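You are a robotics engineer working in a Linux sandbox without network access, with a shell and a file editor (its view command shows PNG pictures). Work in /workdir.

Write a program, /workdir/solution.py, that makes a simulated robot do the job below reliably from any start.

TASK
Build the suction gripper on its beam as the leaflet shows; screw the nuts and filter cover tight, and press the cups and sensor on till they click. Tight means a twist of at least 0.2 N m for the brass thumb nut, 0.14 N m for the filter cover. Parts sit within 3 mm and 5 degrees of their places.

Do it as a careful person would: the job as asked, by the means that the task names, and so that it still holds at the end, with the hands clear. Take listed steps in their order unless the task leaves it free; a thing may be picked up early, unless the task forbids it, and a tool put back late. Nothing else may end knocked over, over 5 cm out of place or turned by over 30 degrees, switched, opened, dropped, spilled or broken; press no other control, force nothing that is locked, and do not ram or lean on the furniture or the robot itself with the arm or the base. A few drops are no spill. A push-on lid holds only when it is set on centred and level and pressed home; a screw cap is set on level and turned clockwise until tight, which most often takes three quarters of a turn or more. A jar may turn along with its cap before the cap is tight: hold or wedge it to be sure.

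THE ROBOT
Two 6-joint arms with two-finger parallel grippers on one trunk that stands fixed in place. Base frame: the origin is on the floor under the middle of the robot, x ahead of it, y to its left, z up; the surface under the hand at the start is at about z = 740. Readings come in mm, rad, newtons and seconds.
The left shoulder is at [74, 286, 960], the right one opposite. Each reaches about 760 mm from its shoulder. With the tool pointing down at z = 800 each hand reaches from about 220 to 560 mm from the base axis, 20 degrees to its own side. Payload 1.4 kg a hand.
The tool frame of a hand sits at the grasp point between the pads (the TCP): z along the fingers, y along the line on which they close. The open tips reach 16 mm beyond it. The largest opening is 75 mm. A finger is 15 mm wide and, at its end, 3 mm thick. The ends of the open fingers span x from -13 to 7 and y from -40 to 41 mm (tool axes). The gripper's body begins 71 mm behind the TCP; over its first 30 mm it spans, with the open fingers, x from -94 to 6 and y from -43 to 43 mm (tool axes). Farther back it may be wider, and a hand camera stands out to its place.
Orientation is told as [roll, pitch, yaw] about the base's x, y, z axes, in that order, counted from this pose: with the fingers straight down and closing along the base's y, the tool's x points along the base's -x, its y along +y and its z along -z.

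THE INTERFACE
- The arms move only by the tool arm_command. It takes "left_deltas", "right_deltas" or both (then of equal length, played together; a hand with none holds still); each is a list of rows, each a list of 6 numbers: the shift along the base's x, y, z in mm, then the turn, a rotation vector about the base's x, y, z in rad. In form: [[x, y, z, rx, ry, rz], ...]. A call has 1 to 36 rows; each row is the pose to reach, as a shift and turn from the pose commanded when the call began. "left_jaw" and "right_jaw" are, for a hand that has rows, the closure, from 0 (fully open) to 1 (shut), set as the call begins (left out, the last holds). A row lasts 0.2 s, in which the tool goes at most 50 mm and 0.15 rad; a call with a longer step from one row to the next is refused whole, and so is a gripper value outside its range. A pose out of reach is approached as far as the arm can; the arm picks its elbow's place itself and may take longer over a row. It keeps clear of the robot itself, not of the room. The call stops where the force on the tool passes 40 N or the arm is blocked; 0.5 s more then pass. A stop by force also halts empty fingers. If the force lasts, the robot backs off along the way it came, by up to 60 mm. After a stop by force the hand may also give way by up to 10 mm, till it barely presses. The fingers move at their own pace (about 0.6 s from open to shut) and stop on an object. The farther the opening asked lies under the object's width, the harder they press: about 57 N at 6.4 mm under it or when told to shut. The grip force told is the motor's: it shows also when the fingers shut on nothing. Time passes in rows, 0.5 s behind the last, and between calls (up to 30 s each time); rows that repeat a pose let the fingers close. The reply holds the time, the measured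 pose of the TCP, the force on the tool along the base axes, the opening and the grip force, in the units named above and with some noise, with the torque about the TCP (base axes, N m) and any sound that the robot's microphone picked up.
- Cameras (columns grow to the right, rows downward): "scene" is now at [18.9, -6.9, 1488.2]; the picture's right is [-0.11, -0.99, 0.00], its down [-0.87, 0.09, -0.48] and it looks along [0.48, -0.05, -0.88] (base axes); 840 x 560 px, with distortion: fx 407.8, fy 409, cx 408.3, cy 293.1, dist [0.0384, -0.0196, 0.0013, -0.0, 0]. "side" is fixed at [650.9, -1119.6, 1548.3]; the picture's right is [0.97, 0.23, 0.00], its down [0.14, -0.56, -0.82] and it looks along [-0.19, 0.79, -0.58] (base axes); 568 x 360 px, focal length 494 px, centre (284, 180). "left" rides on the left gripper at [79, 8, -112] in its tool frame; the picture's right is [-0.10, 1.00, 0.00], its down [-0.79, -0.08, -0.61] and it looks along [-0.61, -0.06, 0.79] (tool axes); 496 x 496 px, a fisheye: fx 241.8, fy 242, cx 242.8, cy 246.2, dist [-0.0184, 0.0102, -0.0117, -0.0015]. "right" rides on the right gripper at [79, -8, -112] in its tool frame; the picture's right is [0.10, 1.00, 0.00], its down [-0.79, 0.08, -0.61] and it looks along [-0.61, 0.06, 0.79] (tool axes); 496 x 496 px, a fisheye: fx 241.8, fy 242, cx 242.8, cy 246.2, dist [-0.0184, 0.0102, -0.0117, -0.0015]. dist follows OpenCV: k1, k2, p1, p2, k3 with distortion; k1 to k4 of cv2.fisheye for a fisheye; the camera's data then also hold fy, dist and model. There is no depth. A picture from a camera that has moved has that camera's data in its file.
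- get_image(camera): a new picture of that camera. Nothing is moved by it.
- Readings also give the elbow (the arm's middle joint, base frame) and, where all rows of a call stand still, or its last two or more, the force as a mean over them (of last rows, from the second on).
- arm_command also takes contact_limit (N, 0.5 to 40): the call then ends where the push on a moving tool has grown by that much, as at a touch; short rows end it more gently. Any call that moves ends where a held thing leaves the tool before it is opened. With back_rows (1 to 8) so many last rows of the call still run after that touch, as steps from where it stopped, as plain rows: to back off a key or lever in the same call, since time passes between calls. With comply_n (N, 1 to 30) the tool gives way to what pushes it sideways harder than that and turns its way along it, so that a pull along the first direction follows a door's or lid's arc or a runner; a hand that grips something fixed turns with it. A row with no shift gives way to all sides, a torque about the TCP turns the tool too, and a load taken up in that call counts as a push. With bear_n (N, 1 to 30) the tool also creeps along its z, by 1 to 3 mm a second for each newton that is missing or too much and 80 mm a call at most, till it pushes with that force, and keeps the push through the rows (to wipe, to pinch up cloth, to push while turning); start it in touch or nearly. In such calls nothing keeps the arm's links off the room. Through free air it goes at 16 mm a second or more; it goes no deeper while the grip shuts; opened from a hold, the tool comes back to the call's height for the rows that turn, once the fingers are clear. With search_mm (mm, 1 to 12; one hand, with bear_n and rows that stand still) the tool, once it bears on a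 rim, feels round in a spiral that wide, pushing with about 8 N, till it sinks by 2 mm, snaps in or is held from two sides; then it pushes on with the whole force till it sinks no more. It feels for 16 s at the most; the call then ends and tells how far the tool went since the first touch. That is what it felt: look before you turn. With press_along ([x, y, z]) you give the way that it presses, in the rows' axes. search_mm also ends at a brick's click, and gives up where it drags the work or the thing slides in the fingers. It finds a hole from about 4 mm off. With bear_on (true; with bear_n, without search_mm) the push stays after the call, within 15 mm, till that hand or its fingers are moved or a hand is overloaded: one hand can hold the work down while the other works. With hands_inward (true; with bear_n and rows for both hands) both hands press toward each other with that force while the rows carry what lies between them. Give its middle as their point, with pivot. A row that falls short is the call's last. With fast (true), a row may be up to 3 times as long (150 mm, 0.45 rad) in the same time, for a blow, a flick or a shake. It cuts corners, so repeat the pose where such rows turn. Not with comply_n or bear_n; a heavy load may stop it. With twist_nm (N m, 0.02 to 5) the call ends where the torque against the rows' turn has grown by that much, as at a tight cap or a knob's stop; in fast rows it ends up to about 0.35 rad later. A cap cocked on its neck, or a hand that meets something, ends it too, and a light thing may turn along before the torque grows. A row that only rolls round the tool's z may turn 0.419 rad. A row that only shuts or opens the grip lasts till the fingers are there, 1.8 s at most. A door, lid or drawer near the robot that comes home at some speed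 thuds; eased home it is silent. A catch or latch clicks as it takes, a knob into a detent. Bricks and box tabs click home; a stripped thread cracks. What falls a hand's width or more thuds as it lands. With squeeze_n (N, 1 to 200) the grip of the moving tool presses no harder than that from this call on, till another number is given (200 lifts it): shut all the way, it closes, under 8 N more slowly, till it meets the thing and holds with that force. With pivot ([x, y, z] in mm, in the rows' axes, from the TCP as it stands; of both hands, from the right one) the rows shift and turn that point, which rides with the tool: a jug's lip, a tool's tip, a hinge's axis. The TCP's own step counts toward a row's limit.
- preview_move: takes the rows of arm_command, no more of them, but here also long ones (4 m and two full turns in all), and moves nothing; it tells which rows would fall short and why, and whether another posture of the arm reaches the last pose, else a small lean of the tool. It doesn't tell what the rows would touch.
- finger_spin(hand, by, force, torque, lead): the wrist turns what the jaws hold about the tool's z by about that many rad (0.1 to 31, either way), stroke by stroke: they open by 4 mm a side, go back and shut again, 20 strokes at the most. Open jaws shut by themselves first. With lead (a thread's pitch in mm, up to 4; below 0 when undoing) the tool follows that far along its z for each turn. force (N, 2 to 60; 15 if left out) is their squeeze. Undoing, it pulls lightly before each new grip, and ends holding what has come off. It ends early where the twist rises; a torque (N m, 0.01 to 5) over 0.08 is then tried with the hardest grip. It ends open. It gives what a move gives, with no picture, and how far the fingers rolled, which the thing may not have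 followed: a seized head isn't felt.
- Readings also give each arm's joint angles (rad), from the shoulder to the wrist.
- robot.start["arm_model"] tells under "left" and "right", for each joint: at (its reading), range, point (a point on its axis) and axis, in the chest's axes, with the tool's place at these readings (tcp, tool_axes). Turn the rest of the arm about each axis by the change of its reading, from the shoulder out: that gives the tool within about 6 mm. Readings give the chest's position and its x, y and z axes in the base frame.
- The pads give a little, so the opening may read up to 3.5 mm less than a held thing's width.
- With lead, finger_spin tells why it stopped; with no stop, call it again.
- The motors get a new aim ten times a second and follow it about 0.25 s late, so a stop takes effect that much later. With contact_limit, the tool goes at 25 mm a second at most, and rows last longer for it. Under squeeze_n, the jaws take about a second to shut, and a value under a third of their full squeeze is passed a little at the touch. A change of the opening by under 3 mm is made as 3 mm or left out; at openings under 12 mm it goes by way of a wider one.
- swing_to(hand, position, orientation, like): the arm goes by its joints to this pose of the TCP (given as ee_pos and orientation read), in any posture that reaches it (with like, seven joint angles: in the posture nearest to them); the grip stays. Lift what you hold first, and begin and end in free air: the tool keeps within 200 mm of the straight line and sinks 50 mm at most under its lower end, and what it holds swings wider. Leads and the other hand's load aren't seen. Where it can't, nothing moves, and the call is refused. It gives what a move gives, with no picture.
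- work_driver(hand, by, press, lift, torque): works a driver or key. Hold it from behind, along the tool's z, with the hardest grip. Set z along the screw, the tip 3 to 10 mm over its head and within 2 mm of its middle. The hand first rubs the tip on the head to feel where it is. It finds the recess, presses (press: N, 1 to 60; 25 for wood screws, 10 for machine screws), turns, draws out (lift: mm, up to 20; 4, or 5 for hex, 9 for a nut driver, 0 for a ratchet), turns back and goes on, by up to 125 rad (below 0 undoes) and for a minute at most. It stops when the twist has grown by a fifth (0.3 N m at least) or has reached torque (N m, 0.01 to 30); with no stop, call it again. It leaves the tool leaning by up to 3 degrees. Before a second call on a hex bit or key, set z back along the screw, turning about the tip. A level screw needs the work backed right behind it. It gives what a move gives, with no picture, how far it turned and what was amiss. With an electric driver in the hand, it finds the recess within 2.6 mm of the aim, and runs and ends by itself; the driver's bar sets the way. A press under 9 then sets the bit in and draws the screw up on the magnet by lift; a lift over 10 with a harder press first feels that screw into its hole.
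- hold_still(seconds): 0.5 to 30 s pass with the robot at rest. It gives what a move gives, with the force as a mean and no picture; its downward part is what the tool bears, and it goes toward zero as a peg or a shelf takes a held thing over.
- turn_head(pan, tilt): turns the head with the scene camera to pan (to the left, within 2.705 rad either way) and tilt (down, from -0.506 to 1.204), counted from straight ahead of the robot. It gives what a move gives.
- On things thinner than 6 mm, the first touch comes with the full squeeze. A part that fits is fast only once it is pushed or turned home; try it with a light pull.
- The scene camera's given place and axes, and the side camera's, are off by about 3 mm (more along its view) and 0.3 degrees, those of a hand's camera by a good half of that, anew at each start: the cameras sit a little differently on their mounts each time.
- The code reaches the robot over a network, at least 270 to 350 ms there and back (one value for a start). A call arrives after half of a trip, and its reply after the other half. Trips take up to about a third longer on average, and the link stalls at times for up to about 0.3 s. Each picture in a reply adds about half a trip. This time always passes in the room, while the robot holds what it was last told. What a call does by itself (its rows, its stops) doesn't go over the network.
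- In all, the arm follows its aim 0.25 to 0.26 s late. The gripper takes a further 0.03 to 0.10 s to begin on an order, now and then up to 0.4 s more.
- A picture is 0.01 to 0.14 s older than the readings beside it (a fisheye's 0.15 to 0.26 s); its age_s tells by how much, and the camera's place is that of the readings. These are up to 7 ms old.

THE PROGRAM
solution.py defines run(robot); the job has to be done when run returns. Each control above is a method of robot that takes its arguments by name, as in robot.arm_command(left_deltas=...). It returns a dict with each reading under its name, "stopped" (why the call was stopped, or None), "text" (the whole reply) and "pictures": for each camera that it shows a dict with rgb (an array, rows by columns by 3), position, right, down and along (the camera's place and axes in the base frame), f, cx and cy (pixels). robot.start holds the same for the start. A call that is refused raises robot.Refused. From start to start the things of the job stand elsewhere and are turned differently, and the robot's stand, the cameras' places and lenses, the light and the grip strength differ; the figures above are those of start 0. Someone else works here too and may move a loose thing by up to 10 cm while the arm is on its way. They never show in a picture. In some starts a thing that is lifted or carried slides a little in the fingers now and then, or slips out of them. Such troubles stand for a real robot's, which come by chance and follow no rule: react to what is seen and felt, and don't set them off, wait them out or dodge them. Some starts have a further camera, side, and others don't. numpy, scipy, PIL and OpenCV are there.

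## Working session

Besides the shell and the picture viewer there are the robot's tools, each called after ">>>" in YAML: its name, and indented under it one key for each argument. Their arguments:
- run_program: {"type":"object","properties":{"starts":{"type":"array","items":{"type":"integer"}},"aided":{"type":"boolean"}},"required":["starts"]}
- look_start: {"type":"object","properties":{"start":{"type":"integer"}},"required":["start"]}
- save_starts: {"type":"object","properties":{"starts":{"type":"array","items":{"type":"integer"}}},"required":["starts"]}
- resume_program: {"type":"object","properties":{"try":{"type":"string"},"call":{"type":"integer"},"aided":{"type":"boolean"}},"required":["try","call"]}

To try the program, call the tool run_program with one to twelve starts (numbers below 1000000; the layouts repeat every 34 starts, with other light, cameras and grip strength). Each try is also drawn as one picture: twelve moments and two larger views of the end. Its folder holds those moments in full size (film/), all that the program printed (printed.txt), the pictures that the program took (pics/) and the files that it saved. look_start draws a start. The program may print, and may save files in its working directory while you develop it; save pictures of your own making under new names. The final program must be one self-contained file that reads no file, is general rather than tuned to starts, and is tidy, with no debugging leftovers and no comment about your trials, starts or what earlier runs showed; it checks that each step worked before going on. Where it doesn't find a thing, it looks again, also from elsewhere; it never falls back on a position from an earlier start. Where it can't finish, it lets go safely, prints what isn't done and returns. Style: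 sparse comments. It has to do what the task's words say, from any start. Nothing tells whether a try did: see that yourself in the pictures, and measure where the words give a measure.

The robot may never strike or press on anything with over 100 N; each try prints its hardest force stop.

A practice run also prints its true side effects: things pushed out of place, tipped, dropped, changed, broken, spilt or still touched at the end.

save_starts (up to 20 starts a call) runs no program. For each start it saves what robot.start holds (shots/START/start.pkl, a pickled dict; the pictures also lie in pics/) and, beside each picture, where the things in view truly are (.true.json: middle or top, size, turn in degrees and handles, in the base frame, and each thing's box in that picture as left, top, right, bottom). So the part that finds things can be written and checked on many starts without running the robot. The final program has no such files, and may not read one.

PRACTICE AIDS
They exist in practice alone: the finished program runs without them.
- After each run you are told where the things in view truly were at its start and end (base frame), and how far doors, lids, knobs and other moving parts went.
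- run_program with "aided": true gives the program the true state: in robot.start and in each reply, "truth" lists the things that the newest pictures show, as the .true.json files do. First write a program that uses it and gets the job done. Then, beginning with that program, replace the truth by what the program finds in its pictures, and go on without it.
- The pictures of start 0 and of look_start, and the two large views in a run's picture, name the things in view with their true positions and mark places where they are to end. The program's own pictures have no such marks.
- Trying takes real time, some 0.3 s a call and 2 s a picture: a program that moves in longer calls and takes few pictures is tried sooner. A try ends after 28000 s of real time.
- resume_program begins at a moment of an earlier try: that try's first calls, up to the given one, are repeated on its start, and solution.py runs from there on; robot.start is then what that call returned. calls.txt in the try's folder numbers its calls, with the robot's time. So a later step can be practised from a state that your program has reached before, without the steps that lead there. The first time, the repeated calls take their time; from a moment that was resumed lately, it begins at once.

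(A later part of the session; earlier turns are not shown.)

```bash
cd /workdir; cat src/50_plan.py
```

```text
# ---------------------------------------------------------------- planning

GRIP = (1.0, 0, 8)              # tool axes: the middle of a hold
TIP = (6.0, 0, 15.5)            # where the shut fingers press
PINCH = (2.0, 0, 14.5)          # and a hold with their very ends
LEAN_STEP = rad(5)
LEANS, HEADINGS = np.arange(-7, 14) * LEAN_STEP, rad(np.arange(-180, 180, 7.5))
RELAY = 3.0                     # cost of setting a part down and taking it up again

# A handle closes along one of the part's axes, or on something round where the axis is None.
Handle = namedtuple("Handle", "point axis width cost lift reach roll", defaults=(0, 0, GRIP, 0))
HANDLES = {
    "cross arm": [Handle((0, y, 22), 0, 22, cost) for y, cost in ((0, 0), (-28, 2), (28, 2), (-56, 6), (56, 6))]
    + [Handle((0, y, 35), None, 11.5, 7) for y in (-NIPPLE_Y, NIPPLE_Y)],
    "nut": [Handle((0, 0, 13), None, 25.5), Handle((0, 0, 13), None, 25.5, 2, 4.5), Handle((0, 0, 7), 2, 13.9, 5)],
    "cup": [Handle((0, 0, 13), None, 22.8), Handle((0, 0, 13), None, 22.8, 2, 5.5), Handle((0, 0, 11.5), 2, 23, 5)],
    "filter": [Handle((0, 0, 16), None, 16), Handle((0, 0, 16), None, 16, 2, 5.5), Handle((0, 0, 11), 2, 22, 4)],
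    "cover": [Handle((0, 0, 24), None, 29.6), Handle((0, 0, 17.7), 2, 35.4, 4)],
    "sensor": [Handle((0, 0, 20), 1, 33.8), Handle((0, 0, 20), 0, 18, 0.5), Handle((0, 0, 15), 2, 29.8, 3)],
}
HANDLES["cup"] += [Handle((0, 0, 13), None, 22.8, 6 + abs(a) / 4, lift, PINCH, rad(a))
                   for a in (0, 15, -15, 30, -30, 45, -45) for lift in (2, 6.5)]
Hold = namedtuple("Hold", "arm handle opening point headings costs")
Move = namedtuple("Move", "cost part hold heading lean seat spot end_heading end_lean raked", defaults=(None,) * 9)
Shove = namedtuple("Shove", "cost part arm start stroke")
NO_MOVE = Move(np.inf)


def cheapest(moves):
    return min(moves, key=lambda move: move.cost, default=NO_MOVE)


def lowest_index(costs):
    return np.unravel_index(costs.argmin(), costs.shape)


def grasp_pose(point, heading, lean, reach=GRIP, roll=0.0):
    return tool_pose(point, heading, lean, roll) @ pose(None, np.negative(reach))


def heading_and_lean(T):
    along = T[:3, 2] @ rz(yaw_of(T))
    return yaw_of(T), np.arctan2(along[0], -along[2])


@functools.lru_cache(None)
def hand_cloud(hand, opening, closed=None):
    """Points on the fingers, open and closed, on the gripper's body, the camera and the wrist, in tool axes."""
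    z = np.arange(16, -72, -3.0)
    back, front, thick = (np.interp(-z, -FINGER[:, 0], FINGER[:, k]) for k in (1, 2, 3))
    faces = [0 * z + opening / 2, thick + opening / 2] + ([0 * z + closed / 2] if closed else [])
    fingers = [np.c_[x, s * y, z] for s in (-1, 1) for x in np.linspace(back, front, 2 if opening else 6) for y in faces[not opening:]]
    tips = corners((-0.5, 2, 4.5), (-opening / 2 - 1, opening / 2 + 1), [16])
    across = np.linspace(-44, 44, 15)
    body = [corners(np.linspace(-94, 13, 16), across, [-69]), corners((-94, 13), across, (-76, -84, -92, -100)),
            corners(np.linspace(-82, 1, 8), (-44, 44), (-84, -100))]
    camera = apply(nominal_mount(SIDE[hand]), corners((-12, -4, 4, 12), (-12, -4, 4, 12), (-22, -10, 2)))
    wrist = WRIST + 58 * unit(corners(*[(-3, -1, 1, 3)] * 3))
    return np.vstack(fingers + [tips] + body + [camera, wrist]).astype(np.float32)


class Relief:
    """Height map of the table, widened by several margins."""

    MARGINS = (0, 2.5, 5, 7.5, 10)

    def __init__(self, world, without=(), ghosts=()):
        heights, bodies = world.ground(), world.bodies(*without, *world.leaflet) + list(ghosts)
        for body in bodies:
            draw(heights, body)
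        self.levels, self.wall = [cv2.dilate(heights, disc(margin)) for margin in self.MARGINS], world.wall
        self.roofs = [body for body in bodies if isinstance(body, Seat) and body.kind == "cross arm"]

    def overhang(self, part):
        """The cost of lifting a part from beside or under the cross arms."""
        X = apply(part.T, part.shape.edges(UP)[0])
        X = X[X[:, 2] < TABLE + BEAM_TOP + 5]
        X[:, 2] = TABLE + BEAM_TOP + 5
        room = min([roof.shape.distance(apply(inv(roof.T), X)).min(initial=99) for roof in self.roofs] + [99])
        return np.inf if room < 1 and part.centre[2] < TABLE + BEAM_TOP else 0.1 * max(8 - room, 0)**2

    @staticmethod
    def place(poses, cloud):
        poses = poses.astype(np.float32)
        return cloud @ poses[:, :3, :3].transpose(0, 2, 1) + poses[:, None, :3, 3]

    def clearance(self, poses, cloud, floor=0):
        """Room round the cloud, above a floor, at each pose; room under it counts for more than room beside it."""
        X = self.place(poses, cloud)
        (i, j), z = cells(X), X[..., 2]
        room, near = np.full(z.shape, 12.0), (z - self.levels[-1][i, j] < 5) & (z > floor)
        i, j, z = i[near], j[near], z[near]
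        room[near] = np.min([np.hypot(max(margin - CELL / 2, 0), 2.5 * np.maximum(z - heights[i, j], 0))
                             for margin, heights in zip(self.MARGINS, self.levels)], 0)
        return np.minimum(room.min(1), 0.5 * (self.wall - X[..., 1].max(1)))

    def headroom(self, poses, cloud):
        X = self.place(poses, cloud)
        return (X[..., 2] - cv2.dilate(self.levels[-1], disc(10))[cells(X)]).min(1)


def lean_cost(lean):
    return ((lean - rad(18)) / rad(28))**2


def rate(arm, relief, point, headings, gaps, reach=GRIP, fine=False, roll=0.0):
    """How awkward it is to have the hand at a point, for each heading and lean; fine work wants a well bent elbow."""
    T = np.tile(np.eye(4), (len(headings), len(LEANS), 1, 1))
    leaning = np.array([tool_pose(0, 0, lean, roll)[:3, :3] for lean in LEANS])
    T[..., :3, :3] = np.array([rz(h) for h in headings])[:, None] @ leaning
    T[..., :3, 3] = point - T[..., :3, :3] @ reach
    slack = np.minimum(arm.slack(T), arm.slack(raised(T, 30)) + 0.06)
    room = np.zeros(slack.shape)
    room[slack > 0.12] = relief.clearance(T[slack > 0.12], hand_cloud(arm.name, *map(round, gaps)))
    turn = wrap(headings - bearing(point - shoulder(arm.name)))[:, None]
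    costs = lean_cost(LEANS) + (turn / rad(75))**2 + 20 * np.maximum(0.45 - slack, 0)**2 + 0.14 * np.maximum(7.5 - room, 0)**2
    elbow = inverse(arm.name, T)[..., 2]
    if fine:
        elbow = np.minimum(elbow - 0.1, np.c_[elbow[:, :1], elbow[:, :-1]])     # the part may slide by a step of lean
    costs = costs + 12 * np.maximum((1.0 if fine else 0.95) - elbow, 0)**2
    eye = (T @ arm.seat)[..., :3, 3]
    costs = costs + 0.05 * np.maximum(46 - platform_gap(eye), 0)**2 + 4 * behind_platform(eye, point)
    for spot, heading, lean in arm.failures:
        if norm(spot[:2] - point[:2]) < 25:
            costs = costs + 4 * np.exp(-(wrap(headings - heading)[:, None] / rad(35))**2 - ((LEANS - lean) / rad(20))**2)
    return np.where(room > 1.5, costs, np.inf)


def closings(part, handle):
    """Where the fingers take a handle, and the headings at which they close level on it."""
    point, axis = apply(part.T, handle.point), part.T[:3, 2]
    point[2] = max(point[2], apply(part.T, part.shape.hull)[:, 2].min() + 12.5) + handle.lift
    if handle.axis is None:
        return point, HEADINGS if abs(axis[2]) > 0.97 else bearing(axis) + np.array([0, np.pi])
    across = part.T[:3, handle.axis]
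    return point, bearing(across) + np.array([-0.5, 0.5] if abs(across[2]) < 0.25 else []) * np.pi


def tippings(part, heading, roll=0.0):
    """Ways to set down a part held at this heading: lean steps to make, the tip that leaves it at rest, and the cost."""
    ahead, aside, up = part.T[:3, 2] @ rz(heading)
    if roll:
        return [(-steps, 0.0, 0.5 * (steps - abs(roll) / rad(25))**2) for steps in range(4)]
    if part.upright or abs(aside) > 0.3:
        return [(0, 0.0, 0.0)]
    ways = []
    for rest in (0, np.pi / 2, -np.pi / 2, np.pi):
        tip = wrap(np.arctan2(ahead, up) - rest)
        for steps in range(-len(LEANS) + 1, len(LEANS)):
            short = abs(tip - steps * LEAN_STEP)
            if short < rad(19) and abs(steps) <= abs(tip) / LEAN_STEP + 0.5:
                ways.append((steps, tip, (short / rad(14))**2))
    return ways


def astride(part, heading):
    """A cross arm that lies along the heading with a foot on either side of the part."""
    top = apply(part.T, part.shape.hull)[:, 2].max()
    return Part("cross arm", pose(rz(heading + np.pi / 2), (*part.centre[:2], top + 1 - BAR_FOOT)))


def stepped(costs, steps):
    """Costs over the leans, read so many steps further on."""
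    k = np.arange(len(LEANS)) + steps
    return np.where((k >= 0) & (k < len(LEANS)), costs[..., k % len(LEANS)], np.inf)


class Planner:
    """Chooses hands, holds and places for the things as they stand now."""

    def __init__(self, world, arms):
        self.world, self.arms, self.relief, self.placings = world, arms, Relief(world), {}

    def holds(self, part, relief):
        found, best, overhang = [], np.inf, relief.overhang(part)
        for handle, (spare, extra) in itertools.product(HANDLES[part.kind], ((16, 0), (9, 1.5))):
            point, headings = closings(part, handle)
            extra += handle.cost + overhang
            standing = len(headings) > 2
            if len(headings) == 0 or extra == np.inf or (best < extra + 1 if standing else handle.reach == PINCH):
                continue
            trailing = (part.centre - point)[:2] @ [np.cos(headings), np.sin(headings)] < -15
            for arm in self.arms:
                gaps = handle.width + spare, handle.width - 2
                costs = rate(arm, relief, point, headings, gaps, handle.reach, roll=handle.roll) + extra
                costs[np.ix_(trailing, LEANS > rad(31))] = np.inf
                if np.isfinite(costs.min()):
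                    found.append(Hold(arm, handle, handle.width + spare, point, headings, costs))
                    best = min(best, costs.min())
        return found

    def effort(self, part, relief):
        """The cost of the easiest hold on a part."""
        return min([hold.costs.min() for hold in self.holds(part, relief)] + [np.inf])

    def placing(self, seat, arm, handle, turn):
        """Headings and costs for holding a part at its seat, with room to turn it to and fro."""
        key = seat, arm, handle, turn
        if key not in self.placings:
            point, headings = closings(Part(seat.kind, seat.home @ pose(rz(turn))), handle)
            costs = sum(rate(arm, self.relief, point, headings + swing, [handle.width + 12], fine=True) for swing in (-0.22, 0.22))
            self.placings[key] = headings, costs + 3.0 * (LEANS < 0)
        return self.placings[key]

    def ease(self, seat):
        handles = [handle for handle in HANDLES[seat.kind] if handle.cost < 3]
        return min(self.placing(seat, arm, handle, 0)[1].min() + handle.cost for arm in self.arms for handle in handles)

    def direct(self, part, holds, seat):
        """The best way to carry a part to its seat in one hold."""
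        moves = []
        for hold in [hold for hold in holds if part.upright and hold.handle.reach == GRIP]:
            if part.kind in ROUND:
                headings, costs = self.placing(seat, hold.arm, hold.handle, 0)
                total = hold.costs.min(0) + costs.min(0)
                k = total.argmin()
                moves.append(Move(total[k], part, hold, hold.headings[hold.costs[:, k].argmin()], LEANS[k],
                                  seat, None, headings[costs[:, k].argmin()], LEANS[k]))
            for turn in (0, np.pi) if hold.handle.axis is not None and hold.handle.cost < 3 else ():
                headings, costs = self.placing(seat, hold.arm, hold.handle, turn)
                i, k = lowest_index(hold.costs + costs)
                moves.append(Move(hold.costs[i, k] + costs[i, k], part, hold, hold.headings[i], LEANS[k],
                                  seat, None, headings[i], LEANS[k]))
        return cheapest(moves)

    def ghosts(self, kind, bars=None):
        """What will stand on the beam, or on some of its cross arms, by the last part of a kind."""
        order = list(NEEDED)
        return [seat for seat in self.world.seats if not seat.filled and order.index(seat.kind) <= order.index(kind)
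                and (bars is None or any(abs(seat.p[1] - bar.p[1]) < 20 for bar in bars))]

    def spots(self, without):
        """Free places on the table, and a map of the room round each cell."""
        taken = np.zeros(GRID.shape[:2], np.float32)
        for body in self.world.bodies(without) + self.ghosts("sensor"):
            draw(taken, body)
        room = cv2.distanceTransform(((taken == 0) & self.world.top).astype(np.uint8), cv2.DIST_L2, 5) * CELL
        merit = np.where((room > 27) & (REACH.min(0) < 620), np.minimum(room, 50) - 0.04 * abs(REACH - 470).mean(0), -99)
        found = []
        while merit.max() > -99 and len(found) < 22:
            found.append(GRID[lowest_index(-merit)])
            merit[norm(GRID - found[-1], axis=-1) < 50] = -99
        return found, room

    def onward(self, part, relief, seats):
        """What it will cost to bring a part to one of the seats from where it would then rest."""
        holds, ease = self.holds(part, relief), min([*map(self.ease, seats), 50])
        relays = 2 + 2 * round(tilt_of(part.T) / (np.pi / 2))
        costs = [hold.costs.min() + relays * RELAY + ease for hold in holds] + [np.inf]
        if part.upright:
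            return min(costs + [self.direct(part, holds, seat).cost for seat in seats])
        for hold in holds:
            for heading, row in zip(hold.headings, hold.costs) if len(hold.headings) == 2 else ():
                costs += [(row + stepped(lean_cost(LEANS), steps)).min() + cost + RELAY + ease
                          for steps, tip, cost in tippings(part, heading)
                          if (ry(-tip) @ rz(-heading) @ part.T[:3, 2])[2] > 0.9]
        return min(costs)

    def puts(self, part, holds, spots):
        """Ways to set a part down elsewhere: the move, the part at rest there, and a key for its like."""
        relief, headings, tables = Relief(self.world, [part]), HEADINGS[::2], {}
        for hold in holds:
            spins = part.kind in ROUND and len(hold.headings) > 2
            for i in [None] if spins else np.argsort(hold.costs.min(1))[:2]:
                rows = hold.costs.argmin(0) if spins else np.full(len(LEANS), i)
                pick, heading = hold.costs[rows, np.arange(len(LEANS))], hold.headings[rows[0]]
                local = pose(rz(-heading)) @ shifted(part.T, -hold.point)
                for steps, tip, extra in tippings(part, heading, hold.handle.roll):
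                    if not np.isfinite((pick + stepped(0 * LEANS, steps)).min()):
                        continue
                    tipped = pose(ry(-steps * LEAN_STEP)) @ local
                    height = max(round(0.5 - apply(tipped, part.shape.hull)[:, 2].min() / 2) * 2 - 1, 13)
                    rest = ry(-tip) @ local[:3, :3]
                    plain = part.kind in ROUND and rest[2, 2] > 0.9
                    for n, spot in enumerate(spots):
                        key = hold.arm, n, height, hold.opening, hold.handle.reach
                        if key not in tables:
                            tables[key] = rate(hold.arm, relief, np.r_[spot, TABLE + height], headings, [hold.opening], key[-1])
                        total = pick + stepped(tables[key], steps) + extra + RELAY
                        for j in [lowest_index(total)[0]] if plain else np.flatnonzero(np.isfinite(total.min(1))):
                            k, R = total[j].argmin(), rz(headings[j])
                            move = Move(total[j, k], part, hold, hold.headings[rows[k]], LEANS[k],
                                        None, spot, headings[j], LEANS[k] + steps * LEAN_STEP)
                            xy = spot + R[:2] @ apply(tipped, part.shape.centre)
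                            yield move, R @ rest, xy, (n, plain or tuple(np.round(5 * R @ rest)[:, 1:].flat))

    def relocation(self, part, holds, seats, in_the_way=False):
        """The best way to set a part down where it is easier to take to one of the seats."""
        later, (spots, room) = Relief(self.world, [part], self.ghosts(part.kind)), self.spots(None if in_the_way else part)
        outline, ease = part.shape.edges(UP)[0], min([*map(self.ease, seats), 50])
        best, known, staying = NO_MOVE, {}, self.onward(part, later, seats)
        for move, R, xy, key in sorted(self.puts(part, holds, spots), key=lambda put: put[0].cost):
            if move.cost + ease >= best.cost:
                break
            if move.cost + ease + (RELAY + 2) * (R[2, 2] < 0.9) >= best.cost:
                continue
            if key not in known:
                there = self.world.resting(part.kind, R, xy)
                free = room[cells(apply(there.T, outline))].min()
                known[key] = min(self.onward(there, later, seats), 99) + (max(36 - free, 0) / 14)**2 if free > 10 else np.inf
            if known[key] < min(staying, 99) - 1 or in_the_way:
                best = cheapest([best, move._replace(cost=move.cost + known[key])])
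        return best

    def open_seats(self, kind):
        return [seat for seat in self.world.seats if seat.kind == kind and not seat.filled]

    def clearing(self, part):
        """The best way to get a part away from where it is."""
        return self.relocation(part, self.holds(part, Relief(self.world, [part])), self.open_seats(part.kind), True)

    def unloading(self, arm, part, handle):
        """The best way to set down a part that is in the hand."""
        heading, lean = heading_and_lean(arm.tool)
        costs = np.where(abs(LEANS - lean) == abs(LEANS - lean).min(), 0, np.inf)[None]
        hold = Hold(arm, handle, handle.width + 14, apply(arm.tool, handle.reach), np.array([heading]), costs)
        return self.relocation(part, [hold], self.open_seats(part.kind), True)

    def next_move(self, kind):
        parts, seats = [part for part in self.world.loose if part.kind == kind], self.open_seats(kind)
        holds = [self.holds(part, Relief(self.world, [part])) for part in parts]
        effort = np.array([min([hold.costs.min() for hold in ways] + [200]) for ways in holds])
        direct = [[self.direct(part, ways, seat) for seat in seats] for part, ways in zip(parts, holds)]
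        relayed = effort[:, None] + RELAY + np.minimum([self.ease(seat) for seat in seats], 200)
        costs = np.minimum([[move.cost for move in row] for row in direct], relayed + 1.5)
        due = np.array([seat.p[0] > max(other.p[0] for other in seats) - 50 for seat in seats])
        later = [self.effort(part, Relief(self.world, [part], self.ghosts(kind))) for part in parts]
        urge = np.minimum(later, effort + 20) - effort
        pairs = [(i, j) for i, j in zip(*linear_sum_assignment(costs * (1 + 0.2 * due) - np.outer(urge, due)))]
        for i, j in sorted(pairs, key=lambda p: (not due[p[1]], costs[p] - urge[p[0]])):
            move = direct[i][j]
            if move.cost > relayed[i, j] + 0.5:
                move = cheapest([move, self.relocation(parts[i], holds[i], [seats[j]])])
            if np.isfinite(move.cost):
                return self.rescue(move) or move
        neighbours = {other for part in parts for other in self.world.loose
                      if other is not part and norm(other.centre - part.centre) < other.shape.radius + 50}
        move = cheapest(map(self.clearing, [*parts, *neighbours]))
        return move if move.part else cheapest(map(self.shoving, parts))

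    def rescue(self, move):
        """A move for a part that this cross arm and what goes on it would shut in, or that is out of reach."""
        if move.seat is None or move.part.kind != "cross arm":
            return None
        bars, bare = self.world.bars + [move.seat], Relief(self.world, self.world.loose)
        for part in sorted(self.world.loose, key=lambda part: part.p[0]):
            if part is not move.part and part.centre[0] > self.world.beam.p[0] - 150:
                later = self.effort(part, Relief(self.world, [part], self.ghosts(part.kind, bars)))
                if later > 4 and (later > self.effort(part, Relief(self.world, [part])) + 1.5 or self.effort(part, bare) > 7):
                    best = self.raking(part) if self.effort(part, bare) > 14 and part.kind != "cross arm" else NO_MOVE
                    best = best if best.cost < 60 else self.clearing(part)
                    if best.cost < (60 if best.raked else 40):
                        return best
        return None

    def raking(self, part):
        """The best way to pull a far part nearer between the feet of a cross arm that is held by its end."""
        relief, moves = Relief(self.world, [part]), []
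        arm = min(self.arms, key=lambda arm: norm(part.centre - shoulder(arm.name)))
        holds = [(bar, hold, ((bar.centre - hold.point)[:2] @ [np.cos(hold.headings), np.sin(hold.headings)]).argmax())
                 for bar in self.world.loose if bar.kind == "cross arm" and bar.upright
                 for hold in self.holds(bar, Relief(self.world, [bar]))
                 if hold.arm is arm and hold.handle.axis == 0 and hold.handle.point[1]]
        radial = bearing(part.centre - shoulder(arm.name))
        for heading, length in itertools.product(radial + rad(np.arange(-45, 46, 7.5)), (28, 56)):
            rake, way, costs = astride(part, heading), rz(heading)[:, 0], 0 * LEANS
            cloud = np.vstack([apply(rake.T, rake.shape.edges(UP)[0]), apply(part.T, part.shape.edges(UP)[0]) + 3 * UP])
            for pull in (-5, 15, 30, 45, 60, 75, 90):
                costs = np.maximum(costs, rate(arm, relief, rake.p + 22 * UP - (length + pull) * way, np.array([heading]), [22])[0])
                room = relief.clearance(pose(None, -pull * way)[None], cloud)[0]
                costs = costs + (0.05 * max(7.5 - room, 0)**2 if room > 1.5 else np.inf)
                if not np.isfinite(costs.min()):
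                    break
                if pull >= 30:
                    there = Part(part.kind, shifted(part.T, -pull * way))
                    after = min(self.effort(there, relief), 20) + 0.1 * (norm(there.centre - shoulder(arm.name)) - 650)
                    for bar, hold, i in [entry for entry in holds if abs(entry[1].handle.point[1]) == length]:
                        total = hold.costs[i] - hold.handle.cost + costs + 2 * lean_cost(LEANS) + after
                        k = total.argmin()
                        moves.append(Move(total[k], bar, hold, hold.headings[i], LEANS[k], None, there.centre[:2], heading, LEANS[k], part))
        return cheapest(moves)

    def shoves(self, part):
        """Level strokes of the shut fingers against a part; they come in along their length and may pass under cross arms."""
        def room(T, without):
            over, under = reliefs[without]
            return np.minimum(over.clearance(T, cloud, TABLE + BEAM_TOP - 3), under.clearance(T, cloud))

        reliefs = {skip: [Relief(self.world, [part] * skip + extra) for extra in ([], self.world.fitted)] for skip in (False, True)}
        outline = apply(part.T, part.shape.edges(UP)[0]) - part.centre
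        foot, top = part.centre[2] + outline[:, 2].min(), part.centre[2] + outline[:, 2].max()
        floor = reliefs[True][int(foot < TABLE + BEAM_TOP - 10)].levels[0]
        sill = max(floor[cells(part.centre + 0.8 * outline)].max(), foot + 2)
        angles = np.array(list(itertools.product(HEADINGS[::2], LEANS[::2], rad([0, -45, 45, -90, 90]))))
        hands = np.array([grasp_pose(part.centre * [1, 1, 0], heading, lean, PINCH, roll) for heading, lean, roll in angles])
        for arm, angle, height in itertools.product(self.arms, HEADINGS[::3], (foot + 7, min(foot + 16, top - 4))):
            cloud, way = hand_cloud(arm.name, 0), rz(angle)[:, 0]
            lead = 9 - (outline @ way).min()
            T = shifted(hands, height * UP - lead * way)
            costs = 0.3 * lean_cost(angles[:, 1]) + 0.3 * abs(angles[:, 2]) + 20 * np.maximum(0.45 - arm.slack(T), 0)**2
            costs = costs + sum(2 for spot, tried in self.world.shoved if norm(spot - part.centre) < 8 and tried @ way > 0.95)
            T, costs, least = T[costs < 4], costs[costs < 4], 12.0
            for back, length in [(back, 0) for back in (0, 12, 25, 42, 60)] + [(0, length) for length in range(5, 90, 5)]:
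                there = shifted(T, length * way - back * T[:, :3, 2])
                free = reliefs[False][0].clearance(there, cloud) if back == 60 else room(there, length > 0)
                least = np.minimum(least, free * (arm.slack(there) > 0.12))
                T, costs, least = T[least > 1.5], costs[least > 1.5], least[least > 1.5]
                if not len(T) or floor[cells(part.centre + 0.8 * outline + max(length - 7, 0) * way)].max() > sill:
                    break
                if length >= 15:
                    total = costs + 0.06 * np.maximum(7.5 - least, 0)**2
                    yield Shove(total.min(), part, arm, T[total.argmin()], length * way)

    def shoving(self, part):
        """The best way to push a part that cannot be taken toward more room."""
        work = np.zeros(GRID.shape[:2], np.float32)
        for body in self.world.bodies(part, *self.world.plates):
            draw(work, body)
        taken = ((work > 0) | ~self.world.top).astype(np.uint8)
        room = CELL * (cv2.distanceTransform(1 - taken, cv2.DIST_L2, 5) - cv2.distanceTransform(taken, cv2.DIST_L2, 5))

        def worth(X):
            return 0.25 * min(room[cells(X)], 35) + 0.08 * min(abs(X[0] - self.world.beam.p[0]), 110)

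        relief, ends = Relief(self.world, [part]), {}
        for shove in self.shoves(part):
            end = part.centre + shove.stroke - 7 * unit(shove.stroke)
            key, shove = tuple(np.round(end[:2] / 10)), shove._replace(cost=shove.cost + worth(part.centre) - worth(end))
            ends[key] = cheapest([ends.get(key, NO_MOVE), shove])
        moves = []
        for shove in sorted(ends.values(), key=lambda shove: shove.cost)[:14]:
            there = self.world.resting(part.kind, part.T[:3, :3], (part.centre + shove.stroke - 7 * unit(shove.stroke))[:2])
            moves.append(shove._replace(cost=shove.cost + 0.5 * (min(self.effort(there, relief), 25) - 25)))
        return cheapest(move for move in moves if move.cost < 1.5 and len(self.world.shoved) < 14)

    def freeing(self, part):
        """A move for a part that lies on the work, or so close to it that it cannot be taken."""
        off = abs(part.centre - self.world.beam.p)
        if not self.world.bars or off[0] > 140 or off[1] > 260:
            return NO_MOVE
        move = self.clearing(part) if off[2] > BEAM_TOP else NO_MOVE
        if move.part is None and self.effort(part, Relief(self.world, self.world.loose)) == np.inf:
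            return self.shoving(part)
        return move

    def stance(self, point, seat):
        """The best hand for pressing at a point, with its heading and lean."""
        relief, tables = Relief(self.world, [seat]), []
        for arm in self.arms:
            askew = wrap(HEADINGS - bearing(point - shoulder(arm.name)))[:, None] / rad(30)
            tables.append(rate(arm, relief, point, HEADINGS, [0], TIP, True) + 6 * np.maximum(rad(30) - LEANS, 0) + askew**2)
        n, i, k = lowest_index(np.array(tables))
        if not np.isfinite(tables[n][i, k]):
            raise Trouble(f"no room to press the {seat.kind}")
        return self.arms[n], HEADINGS[i], LEANS[k]

    def sweep(self, seat, opening):
        """The best hand and lean for screwing a part, and the headings between which it turns."""
        relief, point, best = Relief(self.world, [seat]), apply(seat.home, HANDLES[seat.kind][0].point), (np.inf,)
        for arm in self.arms:
            costs = rate(arm, relief, point, HEADINGS, [opening]) + 3.0 * (LEANS < 0)
            for steps in range(3, 17):
                window = np.array([np.roll(costs, -n, 0) for n in range(steps + 1)])
                total = window.max(0) + window.mean(0) + 3 * (16 / steps - 1)
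                i, k = lowest_index(total)
                if total[i, k] < best[0]:
                    best = total[i, k], arm, LEANS[k], HEADINGS[i] + steps * rad(7.5), HEADINGS[i]
        if not np.isfinite(best[0]):
            raise Trouble(f"no room to turn the {seat.kind}")
        return best[1:]
```

```bash
cd /workdir; sed -n 1,440p src/60_job.py
```

```text
# ---------------------------------------------------------------- the job

SQUEEZE = {"cross arm": 200, "nut": 30, "filter": 15, "cover": 25, "sensor": 45}
CUP_HOLD = 20.5     # opening that holds a cup without closing its bore
# Height over the seat on top of the pin, the drop that tells it has entered, and the push, turns and draw to feel with.
Feel = namedtuple("Feel", "rise drop force angles draw")
FEEL = {
    "cross arm": Feel(STUD_TOP - BEAM_TOP, 5.0, 3, (0.2, -0.2, 0.1, 0), 2.5),
    "nut": Feel(12.5, 3.0, 3, (0.2, -0.15, 0.2, 0), 3.5),
    "cup": Feel(NIPPLE_TOP - NIPPLE_FOOT, 2.6, 0, (), 0),
    "filter": Feel(FILTER_PIN - FILTER_SEAT, 2.5, 3, (0.15, -0.15, 0), 2.0),
    "cover": Feel(FILTER_SEAT - COVER_SEAT, -1.5, 3, (0.2, -0.2, 0), 1.0),
    "sensor": Feel(SENSOR_PIN - BEAM_TOP, 3.0, 3, (0.07, -0.07, 0.04, 0), 2.0),
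}
# How far a hole may be from where it is seen, and how far off it still takes its pin: along and across the heading.
CAPTURE = {"cup": ((1.0, 0.35), (1.0, 0.45)), "sensor": ((1.3, 0.5), (1.3, 0.7))}
LOOSE_HEIGHT = {"cross arm": 2, "nut": 9, "cup": 6.5, "filter": 2.5, "cover": 9, "sensor": 4.5}   # when just set on
TIGHT = {"nut": 0.2, "cover": 0.14}
SNAPPING = ("cup", "sensor")


class Search:
    """Where a hole may lie from where it is seen, along and across the hand's heading; each miss narrows it."""

    STEP = 0.125
    OFFSETS = np.stack(np.meshgrid(np.arange(-5, 5.1, STEP), np.arange(-3, 3.1, STEP), indexing="ij"), -1)

    def __init__(self, middle, spread, reach):
        self.odds, self.reach = (1 + norm((self.OFFSETS - middle) / spread, axis=-1)**2 / 4)**-3, reach

    def aim(self):
        return self.OFFSETS[lowest_index(-gaussian_filter(self.odds, 0.7 * np.array(self.reach) / self.STEP))]

    def miss(self, offset, side):
        """Notes a miss, and on which side along the heading the hole was felt to be, if on any."""
        self.odds *= 1 - 0.8 * np.exp(-norm((self.OFFSETS - offset) / self.reach, axis=-1)**4)
        self.odds *= 1 + 0.85 * side * np.tanh((self.OFFSETS[..., 0] - offset[0]) / 0.5 - side)


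class Job:
    def __init__(self, robot):
        self.robot, self.arms, self.world = robot, [Arm(robot, name) for name in SIDE], None
        self.unparked, self.active = list(self.arms), None
        self.held = self.hold = self.hold_doubt = self.range_doubt = self.handle = None
        self.bias, self.sought, self.last_seen, self.attempt = {}, 0, None, None

    # ---- moving

    def park(self, arm):
        target = tool_pose(PARK * [1, -SIDE[arm.name], 1], 0, 0.1)
        if self.world is None:
            arm.glide(target)
        else:
            self.fly(arm, target)
        self.unparked.remove(arm)

    def travel(self, arm, target, opening=None):
        for other in [other for other in self.unparked if other is not arm]:
            self.park(other)
        self.unparked, self.active = [arm], arm
        self.fly(arm, target, opening)

    def approach(self, arm, point, heading, lean):
        """Notes what is being tried, so that another way is preferred if it fails."""
        self.attempt = arm, (point, heading, lean)

    def fly(self, arm, target, opening=None):
        """Lifts the hand, swings it over whatever lies between and lowers it to the target."""
        start, centre, relief = arm.tool, shoulder(arm.name), Relief(self.world)
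        cloud = hand_cloud(arm.name, round(max(arm.opening, opening or 0)))
        if self.held:
            load = apply(self.hold, self.held.shape.edges(UP)[0])
            cloud = np.vstack([cloud, load - 0.15 * np.outer(norm(load - GRIP, axis=1), start[2, :3])])     # it may droop
        a, b = (bearing(T[:3, 3] - centre) for T in (start, target))
        A, B, step = turned(start, -a, centre), turned(target, -b, centre), gap(start, target)
        turn = yaw_of(B) - yaw_of(A)
        shares = np.linspace(0, 1, int(max(norm(step[:3]) / 25, norm(step[3:]) / 0.1, abs(turn) / 0.1)) + 2)
        path = np.array([self.reachable(arm, turned(blend(A, B, t, turn), a + t * (b - a), centre), cloud) for t in shares])
        need = maximum_filter1d(path[:, 2, 3] + 16 - relief.headroom(path, cloud), 5)
        need = np.minimum(np.maximum.accumulate(need), np.maximum.accumulate(need[::-1])[::-1])
        path = [self.reachable(arm, raised(T, max(z - T[2, 3], 0)), cloud) for T, z in zip(path, need)]
        if path[0][2, 3] > start[2, 3] + 8:
            arm.glide(raised(start, min(25, path[0][2, 3] - start[2, 3])), path[0], speed=110, free=False)
            if arm.tool[2, 3] < path[0][2, 3] - 10:
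                arm.glide(raised(path[0], 12), speed=60)
        if path[-1][2, 3] > target[2, 3] + 8:
            arm.glide(*path[1:], opening=opening)
            arm.glide(target, speed=110)
        else:
            arm.glide(*path[1:-1], target, opening=opening)

    def reachable(self, arm, T, cloud):
        """The pose, moved off the wall and toward or from the shoulder as far as it has to be."""
        T = shifted(T, [0, min(self.world.wall - 12 - apply(T, cloud)[:, 1].max(), 0), 0])
        way = unit((T[:3, 3] - shoulder(arm.name)) * [1, 1, 0])
        shifts = np.arange(0, 150, 3).repeat(2) * np.tile([-1, 1], 50)
        poses = shifted(np.tile(T, (len(shifts), 1, 1)), np.outer(shifts, way))
        return poses[np.minimum(arm.slack(poses), 0.12).argmax()]

    def rise(self, arm, height):
        cloud, floor = hand_cloud(arm.name, round(arm.opening)), arm.tool[2, 3]
        for again in (False, True):
            start = arm.tool
            arm.glide(raised(start, height / 2), self.reachable(arm, raised(start, height), cloud), speed=60, free=again)
            if height <= 15 or arm.tool[2, 3] > floor + 0.5 * height:
                return
        raise Trouble(f"the {arm.name} hand is held down")

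    # ---- looking

    def follow(self):
        if self.held:
            self.held.T = self.active.tool @ self.hold

    def look(self, arm):
        view = arm.picture()
        view.balance(self.world.beam.p)
        self.follow()
        C0 = view.C
        marks = self.world.marks
        view.score = arm.calibrate(view, marks, self.world.bodies(*marks) + [self.held] * bool(self.held))
        note('look', arm.name, view.score, deg(gap(C0, view.C)))
        self.follow()
        return view

    def find_beam(self):
        score, beam = find_beam(View(self.robot.start["pictures"]["scene"]))
        for pan in (0.0, -0.3, 0.3):
            if score > 0.45:
                break
            for arm in list(self.unparked):
                self.park(arm)
            self.robot.turn_head(pan=pan, tilt=1.0)
            score, beam = find_beam(View(self.robot.get_image(camera="scene")["pictures"]["scene"]))
        note('beam', score, beam and beam.p)
        if score < 0.35:
            raise Trouble("the beam was not found")
        return beam

    def survey(self, shift=0.0):
        """Pictures of the whole table from both hands."""
        views, beam = [], self.world.beam.p
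        for arm in sorted(self.arms, key=lambda arm: arm not in self.unparked):
            side = -SIDE[arm.name]
            stations = [(-150, 170, 960, -0.2, 5), (-190, 310, 940, 0, -8), (-190, 80, 940, -0.3, -8), (-50, 170, 900, -0.9, 25),
                        (-40, 170, 900, 0.6, 25), (10, 310, 920, 0, 12), (0, 90, 910, -0.4, 15)]
            for x, y, z, heading, lean in stations:
                poses = [tool_pose((beam[0] + x, beam[1] + side * y, z), side * (heading + shift), rad(more))
                         for more in range(lean, 50, 3)]
                self.travel(arm, next((T for T in poses if arm.slack(T) > 0.3), max(poses, key=arm.slack)), 75)
                view = self.look(arm)
                snap('survey', view, [self.world.beam])
                view = view if view.score else self.look(arm)
                if view.score:
                    views.append(view)
        if len(views) < 4:
            raise Trouble("the hands' cameras do not find the beam")
        return views

    def begin(self):
        beam = self.find_beam()
        for arm in self.arms:
            score, seat = arm.seat_camera(View(self.robot.start["pictures"][arm.name]))
            note('seat', arm.name, score)
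            arm.seat = seat if score > 0.35 else arm.seat
        if self.arms[0] in self.unparked:
            self.park(self.arms[0])
        self.world = World(beam)
        views = self.survey()
        self.world.map_table(views)
        self.world.search(views)

    def inspect(self, point):
        """Close pictures of a place from three sides."""
        relief, views = Relief(self.world), []
        point = np.r_[point[:2], TABLE + 125]
        tables = [(rate(arm, relief, point, HEADINGS, [75]) + 0.5 * (arm is not self.active), arm) for arm in self.arms]
        costs, arm = min(tables, key=lambda table: table[0].min())
        while not np.isfinite(costs.min()) and point[0] > 200:
            point = point - [25, 0, 0]
            costs = rate(arm, relief, point, HEADINGS, [75])
        costs = costs + 2 * lean_cost(LEANS + rad(18))
        for _ in range(3):
            i, k = lowest_index(costs)
            if np.isfinite(costs[i, k]):
                self.travel(arm, grasp_pose(point, HEADINGS[i], LEANS[k]), 75)
                views.append(self.look(arm))
                snap('inspect', views[-1], self.world.loose + self.world.fitted, self.world.bodies())
            costs = costs + 10 * np.exp(-(wrap(HEADINGS - HEADINGS[i]) / rad(40))**2)[:, None]
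        return views

    def find_missing(self, kind):
        """Looks for lost parts: where one was last seen, then all over the table."""
        def lost():
            return sum(map(self.world.missing, NEEDED))

        def lacking():
            return lost() > self.sought or not any(part.kind == kind for part in self.world.loose)

        if lacking() and self.last_seen is not None:
            self.look_closer(self.inspect(self.last_seen))
        for shift in (0.3, -0.3):
            if lacking():
                self.world.search(self.survey(shift))
            for spot in self.world.suspects()[:2]:
                if lacking():
                    self.look_closer(self.inspect(spot))
        for part in [part for part in self.world.loose if not part.inspected and (part.score < 0.35 or not part.upright)]:
            views, part.inspected = self.inspect(part.centre), True
            self.world.loose.remove(part)
            if not any(norm(found.centre - part.centre) < 30 for found in self.look_closer(views)):
                self.world.loose += [part] * bool(self.world.missing(part.kind))
        self.sought, self.last_seen = lost(), None

    def look_closer(self, views):
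        found = self.world.search(views)
        for part in found:
            part.inspected = True
        return found

    def fit_loose(self, arm, view, part):
        """The best fit of a loose part at or near its place."""
        S = np.diag([part.doubt, part.doubt, 0.1] + [1e-4 if part.upright else 0.03] * 2
                    + [1e-4 if part.upright and part.kind in ROUND else 0.03 * part.doubt])**2
        S[:3, :3] += arm.doubt_at(view, part.centre)
        others = self.world.around(part) + [self.held] * bool(self.held)
        fit = view.fit([part], others, S, (6, 4, 3, 2, 2), part.centre)
        S[:2, :2] += 25 * np.eye(2)
        starts = [(slide * part.T[:3, 1], 0.55) for slide in (SLIDES if part.kind == "cross arm" else [0])]
        for shift, needed in starts + [(9 * rz(angle)[:, 0], 0.3) for angle in HEADINGS[::8]]:
            if fit.score < needed:
                wide = view.fit([part], others, S, (14, 10, 6, 4, 3, 2, 2), part.centre, np.r_[shift, 0, 0, 0])
                fit = wide if wide.score > fit.score + 0.12 else fit
        note('  refit', part.kind, fit.score, int(fit.count), deg(fit.x), part.centre)
        snap('refit', view, [part.moved(fit.D)], others)
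        return fit

    def refit(self, arm, view, part):
        """Fits a loose part anew in a view, or gives it up as lost."""
        fit = self.fit_loose(arm, view, part)
        if self.world.absent(view, part, fit) or (fit.score < 0.2 and fit.count > 40 and not part.inspected):
            self.lose(part)
        if fit.score > 0.25 and fit.count > 15:
            part.T, part.doubt = fit.D @ part.T, min(part.doubt, 0.8)
        if self.turn_over(view, part, fit):
            raise Moved(f"the {part.kind} lies the other way up")

    def turn_over(self, view, part, fit):
        """Takes a part to lie end for end if that suits the view far better. Returns whether it does."""
        if part.kind == "sensor" and fit.score > 0.25 and seam(view, part) < -0.04:
            part.T = part.flipped.T
            return True
        if fit.score > 0.5 or part.kind in ("cross arm", "filter", "sensor"):
            return False
        other = part.flipped
        spread = [2, 2, 1.5] + [0.02 if part.upright else 0.1] * 3
        flip = view.fit([other], self.world.around(part), spread, (6, 4, 3, 2, 2), other.centre)
        note('  flipped?', flip.score, int(flip.count))
        if flip.score < max(fit.score + 0.2, 0.5) or flip.count < 40:
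            return False
        part.T = flip.D @ other.T
        return True

    def lose(self, part):
        self.world.loose.remove(part)
        self.last_seen = part.centre
        raise Moved(f"the {part.kind} is not where it was")

    def sight(self, arm, seat=None):
        """Measures how the held part sits in the fingers, and where a cup's pin is. Returns the view."""
        view, part = self.look(arm), self.held
        others, R, across = self.world.around(part), np.kron(np.eye(2), arm.tool[:3, :3]), arm.tool[:3, 1]
        slips = np.array([np.r_[0.7 * UP, 0, 0, 0], np.r_[0.3 * across, 0, 0, 0], np.r_[0, 0, 0, 0.012 * across]])
        S = R @ self.hold_doubt @ R.T + slips.T @ slips + np.diag([0.08] * 3 + [0.003] * 3)**2
        # A cup's size in the picture tells its range poorly, and shows it too far when seen from the side.
        ray = np.r_[unit(part.centre - view.eye), 0, 0, 0] * (part.kind == "cup")
        blur, too_far = self.range_doubt**2 * np.outer(ray, ray), ray * np.interp(-ray[2], [0.36, 0.54, 0.7], [3.3, 2.2, 0.3])
        seen = [Body(IN_HAND[part.kind], part.T)]
        fit = view.fit(seen, others, S + blur, (5, 3, 3, 2), part.centre)
        note('  held', part.kind, fit.score, int(fit.count), deg(fit.x), arm.opening, 'range', ray @ (fit.x - too_far), ray[2])
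        for turns, needed in zip(((0, -0.15, 0.15), (-0.8, -0.45, 0.45, 0.8)), (0.72, 0.6) if part.kind == "cup" else (0.55, 0.3)):
            if fit.score < (needed if fit.count > 80 or part.kind != "cross arm" else 0.2):
                wide = S + np.diag([1.5] * 3 + [0.02] * 3)**2 + (slips.T * [20, 1, (95 * turns[-1])**2]) @ slips
                starts = [np.r_[0, 0, dz, turn * across] for dz in (0, -4, 4) for turn in turns]
                slid = max((view.fit(seen, others, wide + blur, (10, 7, 5, 3, 3, 2), part.centre, x) for x in starts),
                           key=lambda f: f.score)
                note('  slid?', slid.score, int(slid.count), deg(slid.x))
                if slid.score > max(fit.score + 0.12, 0.43 + 0.15 * turns[-1]) and slid.score * slid.count > fit.score * fit.count:
                    fit, S = slid, wide
        snap('held', view, [part.moved(fit.D)], others)
        if not arm.holding and (arm.opening < 4 or self.world.absent(view, part, fit)):
            self.held, self.last_seen = None, part.centre if arm.slip is None else arm.slip
            raise Moved(f"the {part.kind} is not in the fingers")
        part.score = fit.score
        if fit.score > 0.25:
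            W = np.linalg.inv(S + blur)
            part.T = twist(S @ W @ (fit.x - too_far), part.centre) @ part.T
            S = S - S @ (W - W @ np.linalg.solve(fit.info + W, W)) @ S
        flipped = self.turn_over(view, part, fit)
        self.hold, self.hold_doubt, arm.slip = inv(arm.tool) @ part.T, R.T @ S @ R, None
        if flipped:
            raise Moved(f"the {part.kind} is held the other way up")
        if seat is not None and fit.score < 0.15 and fit.count > 40:
            raise Moved(f"the {part.kind} has shifted in the fingers")
        if seat is not None and seat.kind == "cup":
            pin, ray = Body(PIN, pose(None, seat.home[:3, 3])), unit(seat.home[:3, 3] - view.eye)
            pin_fit = max((view.fit([pin], [part], [1.0] * 3 + [1e-4] * 3, (4, 3, 3), start=np.r_[side * across, 0, 0, 0])
                           for side in (0, -1.5, 1.5)), key=lambda f: f.score)
            note('  pin', pin_fit.score, int(pin_fit.count), pin_fit.x[:3] @ rz(yaw_of(arm.tool)))
            if pin_fit.score > 0.55 and pin_fit.count > 8:
                seat.T = shifted(seat.home, pin_fit.x[:3] - ray * (ray @ pin_fit.x[:3]))
        return view

    def touch(self, arm, error):
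        """Corrects the hold from a touch that shows the held part to be so much higher than it was thought."""
        up = np.r_[arm.tool[2, :3], 0, 0, 0]
        gain = self.hold_doubt @ up / (up @ self.hold_doubt @ up + 0.5**2)
        self.hold = twist(gain * error, apply(self.hold, self.held.shape.centre)) @ self.hold
        self.hold_doubt, self.range_doubt = self.hold_doubt - np.outer(gain, up @ self.hold_doubt), 7.0

    def measure(self, arm, seat):
        """Fits a part that was set on its seat. Returns its height over the seat, or None where it isn't there."""
        view, others = self.look(arm), self.world.around(seat)
        spread = [0.6, 0.6, 3, 0.04, 0.04, 1e-4 if seat.kind in ROUND else 0.03]
        if seat.kind == "cross arm":
            spread[3:5] = 0.02, 0.02
        starts = [np.r_[0, 0, dz, 0, 0, 0] for dz in (0, -3, 3)]
        fit = max((view.fit([seat], others, spread, (5, 3, 2, 2), start=x) for x in starts), key=lambda f: f.score)
        snap('measure', view, [seat.moved(fit.D)], others)
        note('  measure', seat.kind, fit.score, int(fit.count), deg(gap(seat.home, fit.D @ seat.T)))
        if self.world.absent(view, seat, fit) or (fit.score < 0.25 and fit.count > 40):
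            return None
        seat.T = fit.D @ seat.T if fit.score > 0.25 else seat.T
        return seat.p[2] - seat.home[2, 3]

    # ---- handling

    def review(self, arm, part):
        """Looks at a part that the hand is about to touch, and at its neighbours."""
        view = self.look(arm)
        self.refit(arm, view, part)
        for gone in self.world.recheck(view, part.centre, part):
            self.last_seen = gone.centre
            raise Moved("a part nearby has been moved")

    def pick(self, move):
        part, arm, handle = move.part, move.hold.arm, move.hold.handle

        def grasp():
            point, headings = closings(part, handle)
            return grasp_pose(point, headings[abs(wrap(headings - move.heading)).argmin()], move.lean, handle.reach, handle.roll)

        def in_sight(height):
            eye = (raised(grasp(), height) @ arm.mount)[:3, 3]
            return np.mean(cast([part] + self.world.around(part), eye, unit(inner - eye))[2] == 0)

        inner = apply(part.T, part.shape.centre + 0.7 * (part.shape.hull - part.shape.centre))
        heights = [h for h in (45, 65, 85, 105) if h == 45 or arm.slack(raised(grasp(), h)) > 0.06]
        over = max(heights, key=lambda h: min(in_sight(h), 0.75))
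        cloud = hand_cloud(arm.name, round(move.hold.opening))
        self.approach(arm, move.hold.point, move.heading, move.lean)
        self.travel(arm, self.reachable(arm, raised(grasp(), over), cloud), move.hold.opening)
        for height in (13, 0):
            before = part.centre
            self.review(arm, part)
            if norm(part.centre - before) > 4 and Relief(self.world, [part]).clearance(grasp()[None], cloud)[0] < 1.5:
                raise Moved(f"no room for the fingers at the {part.kind}")
            lead = [raised(grasp(), min(over - 5, 40))] if norm(part.centre - before) > 3 and height else []
            arm.glide(*lead, raised(grasp(), height), speed=80 if height else 50, free=height > 0)
        # The tips may meet the table before the hand is thought to be down.
        if all(arm.settle(raised(grasp(), lift), (1.0, 1.0, 0.8, 0.02), handle.reach) > 4 for lift in (0, 5, 9)):
            raise Trouble(f"the hand does not get to the {part.kind}")
        note('at grasp', deg(gap(grasp(), arm.tool)))
        soft = part.kind == "cup"
        if soft:
            arm.cradle(CUP_HOLD)
        else:
            arm.grip(0, 6, squeeze_n=SQUEEZE[part.kind])
        note('closed', arm.opening, arm.reply[arm.name + '_grip_force'], true_of(part))
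        if arm.reply[arm.name + "_grip_force"] > 25 if soft else not handle.width - 4.5 < arm.opening < handle.width + 3:
            arm.grip(move.hold.opening)
            part.doubt = 4.0
            raise Trouble(f"the fingers did not take the {part.kind}")
        self.world.loose.remove(part)
        self.held, self.handle, self.hold = part, handle, self.squared(part, handle, inv(arm.tool) @ part.T)
        self.hold_doubt, self.range_doubt, arm.slip = np.diag([1.4, 0.8, 1.2, 0.02, 0.025, 0.02])**2, 3.0, None

    @staticmethod
    def squared(part, handle, hold):
        """A part's pose in the tool's axes once the fingers have centred it and turned it square."""
        R, point = hold[:3, :3], apply(hold, handle.point)
        if handle.axis is None:
            R = expm(-np.arcsin(R[1, 2]) * unit(np.cross(R[:, 2], [0, 1, 0]))) @ R
            R = R @ rz(np.arctan2(-R[1, 0], R[1, 1])) if part.kind in ROUND else R
        else:
            across = R[:, handle.axis] * np.sign(R[1, handle.axis])
            R = expm(np.cross(across, [0, 1, 0])) @ R
        return pose(R, point * [1, 0, 1] - R @ handle.point)

    def release(self, arm, opening):
        arm.relax()
        self.follow()
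        self.held = None
        arm.grip(opening, 4)

    def put(self, move):
        arm, part = move.hold.arm, self.held

        def goal(height):
            T = grasp_pose(np.r_[move.spot, TABLE], move.end_heading, move.end_lean, self.handle.reach)
            lowest = min(apply(T @ self.hold, part.shape.hull)[:, 2].min(), apply(T, hand_cloud(arm.name, 30))[:, 2].min() - 1)
            return raised(T, TABLE + height - lowest)

        self.approach(arm, move.spot, move.end_heading, move.end_lean)
        self.travel(arm, goal(20))
        self.sight(arm)
        arm.glide(goal(2.5), speed=50)
        arm.settle(goal(2), (3, 3, 1, 0.05), GRIP, 3)
        arm.send(arm.dip_commands(apply(arm.tool, GRIP), 3))
        note('put', apply(arm.tool @ self.hold, part.shape.hull)[:, 2].min(), arm.force)
        self.release(arm, move.hold.opening)
        R = part.T[:3, :3]
        if part.kind in ROUND and abs(R[2, 2]) < 0.7:
            R = rz(bearing(R[:, 2])) @ ry(rad(84 if part.kind == "cup" else 90))
        else:
            k = abs(R[2]).argmax()
            axis = np.cross(R[:, k] * np.sign(R[2, k]), UP)
            R = expm(unit(axis) * np.arcsin(norm(axis))) @ R
        swing = 0.6 * (R - part.T[:3, :3]) @ part.shape.centre
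        part = self.world.resting(part.kind, R, (part.centre + swing)[:2])
        part.doubt = 3.0
        self.world.loose.append(part)
        self.rise(arm, 40)
        self.refit(arm, self.look(arm), part)
        part.doubt, part.inspected = 2.5, not part.upright

    def rake(self, move):
        """Pulls a far part nearer with the held cross arm, and sets that down again."""
```

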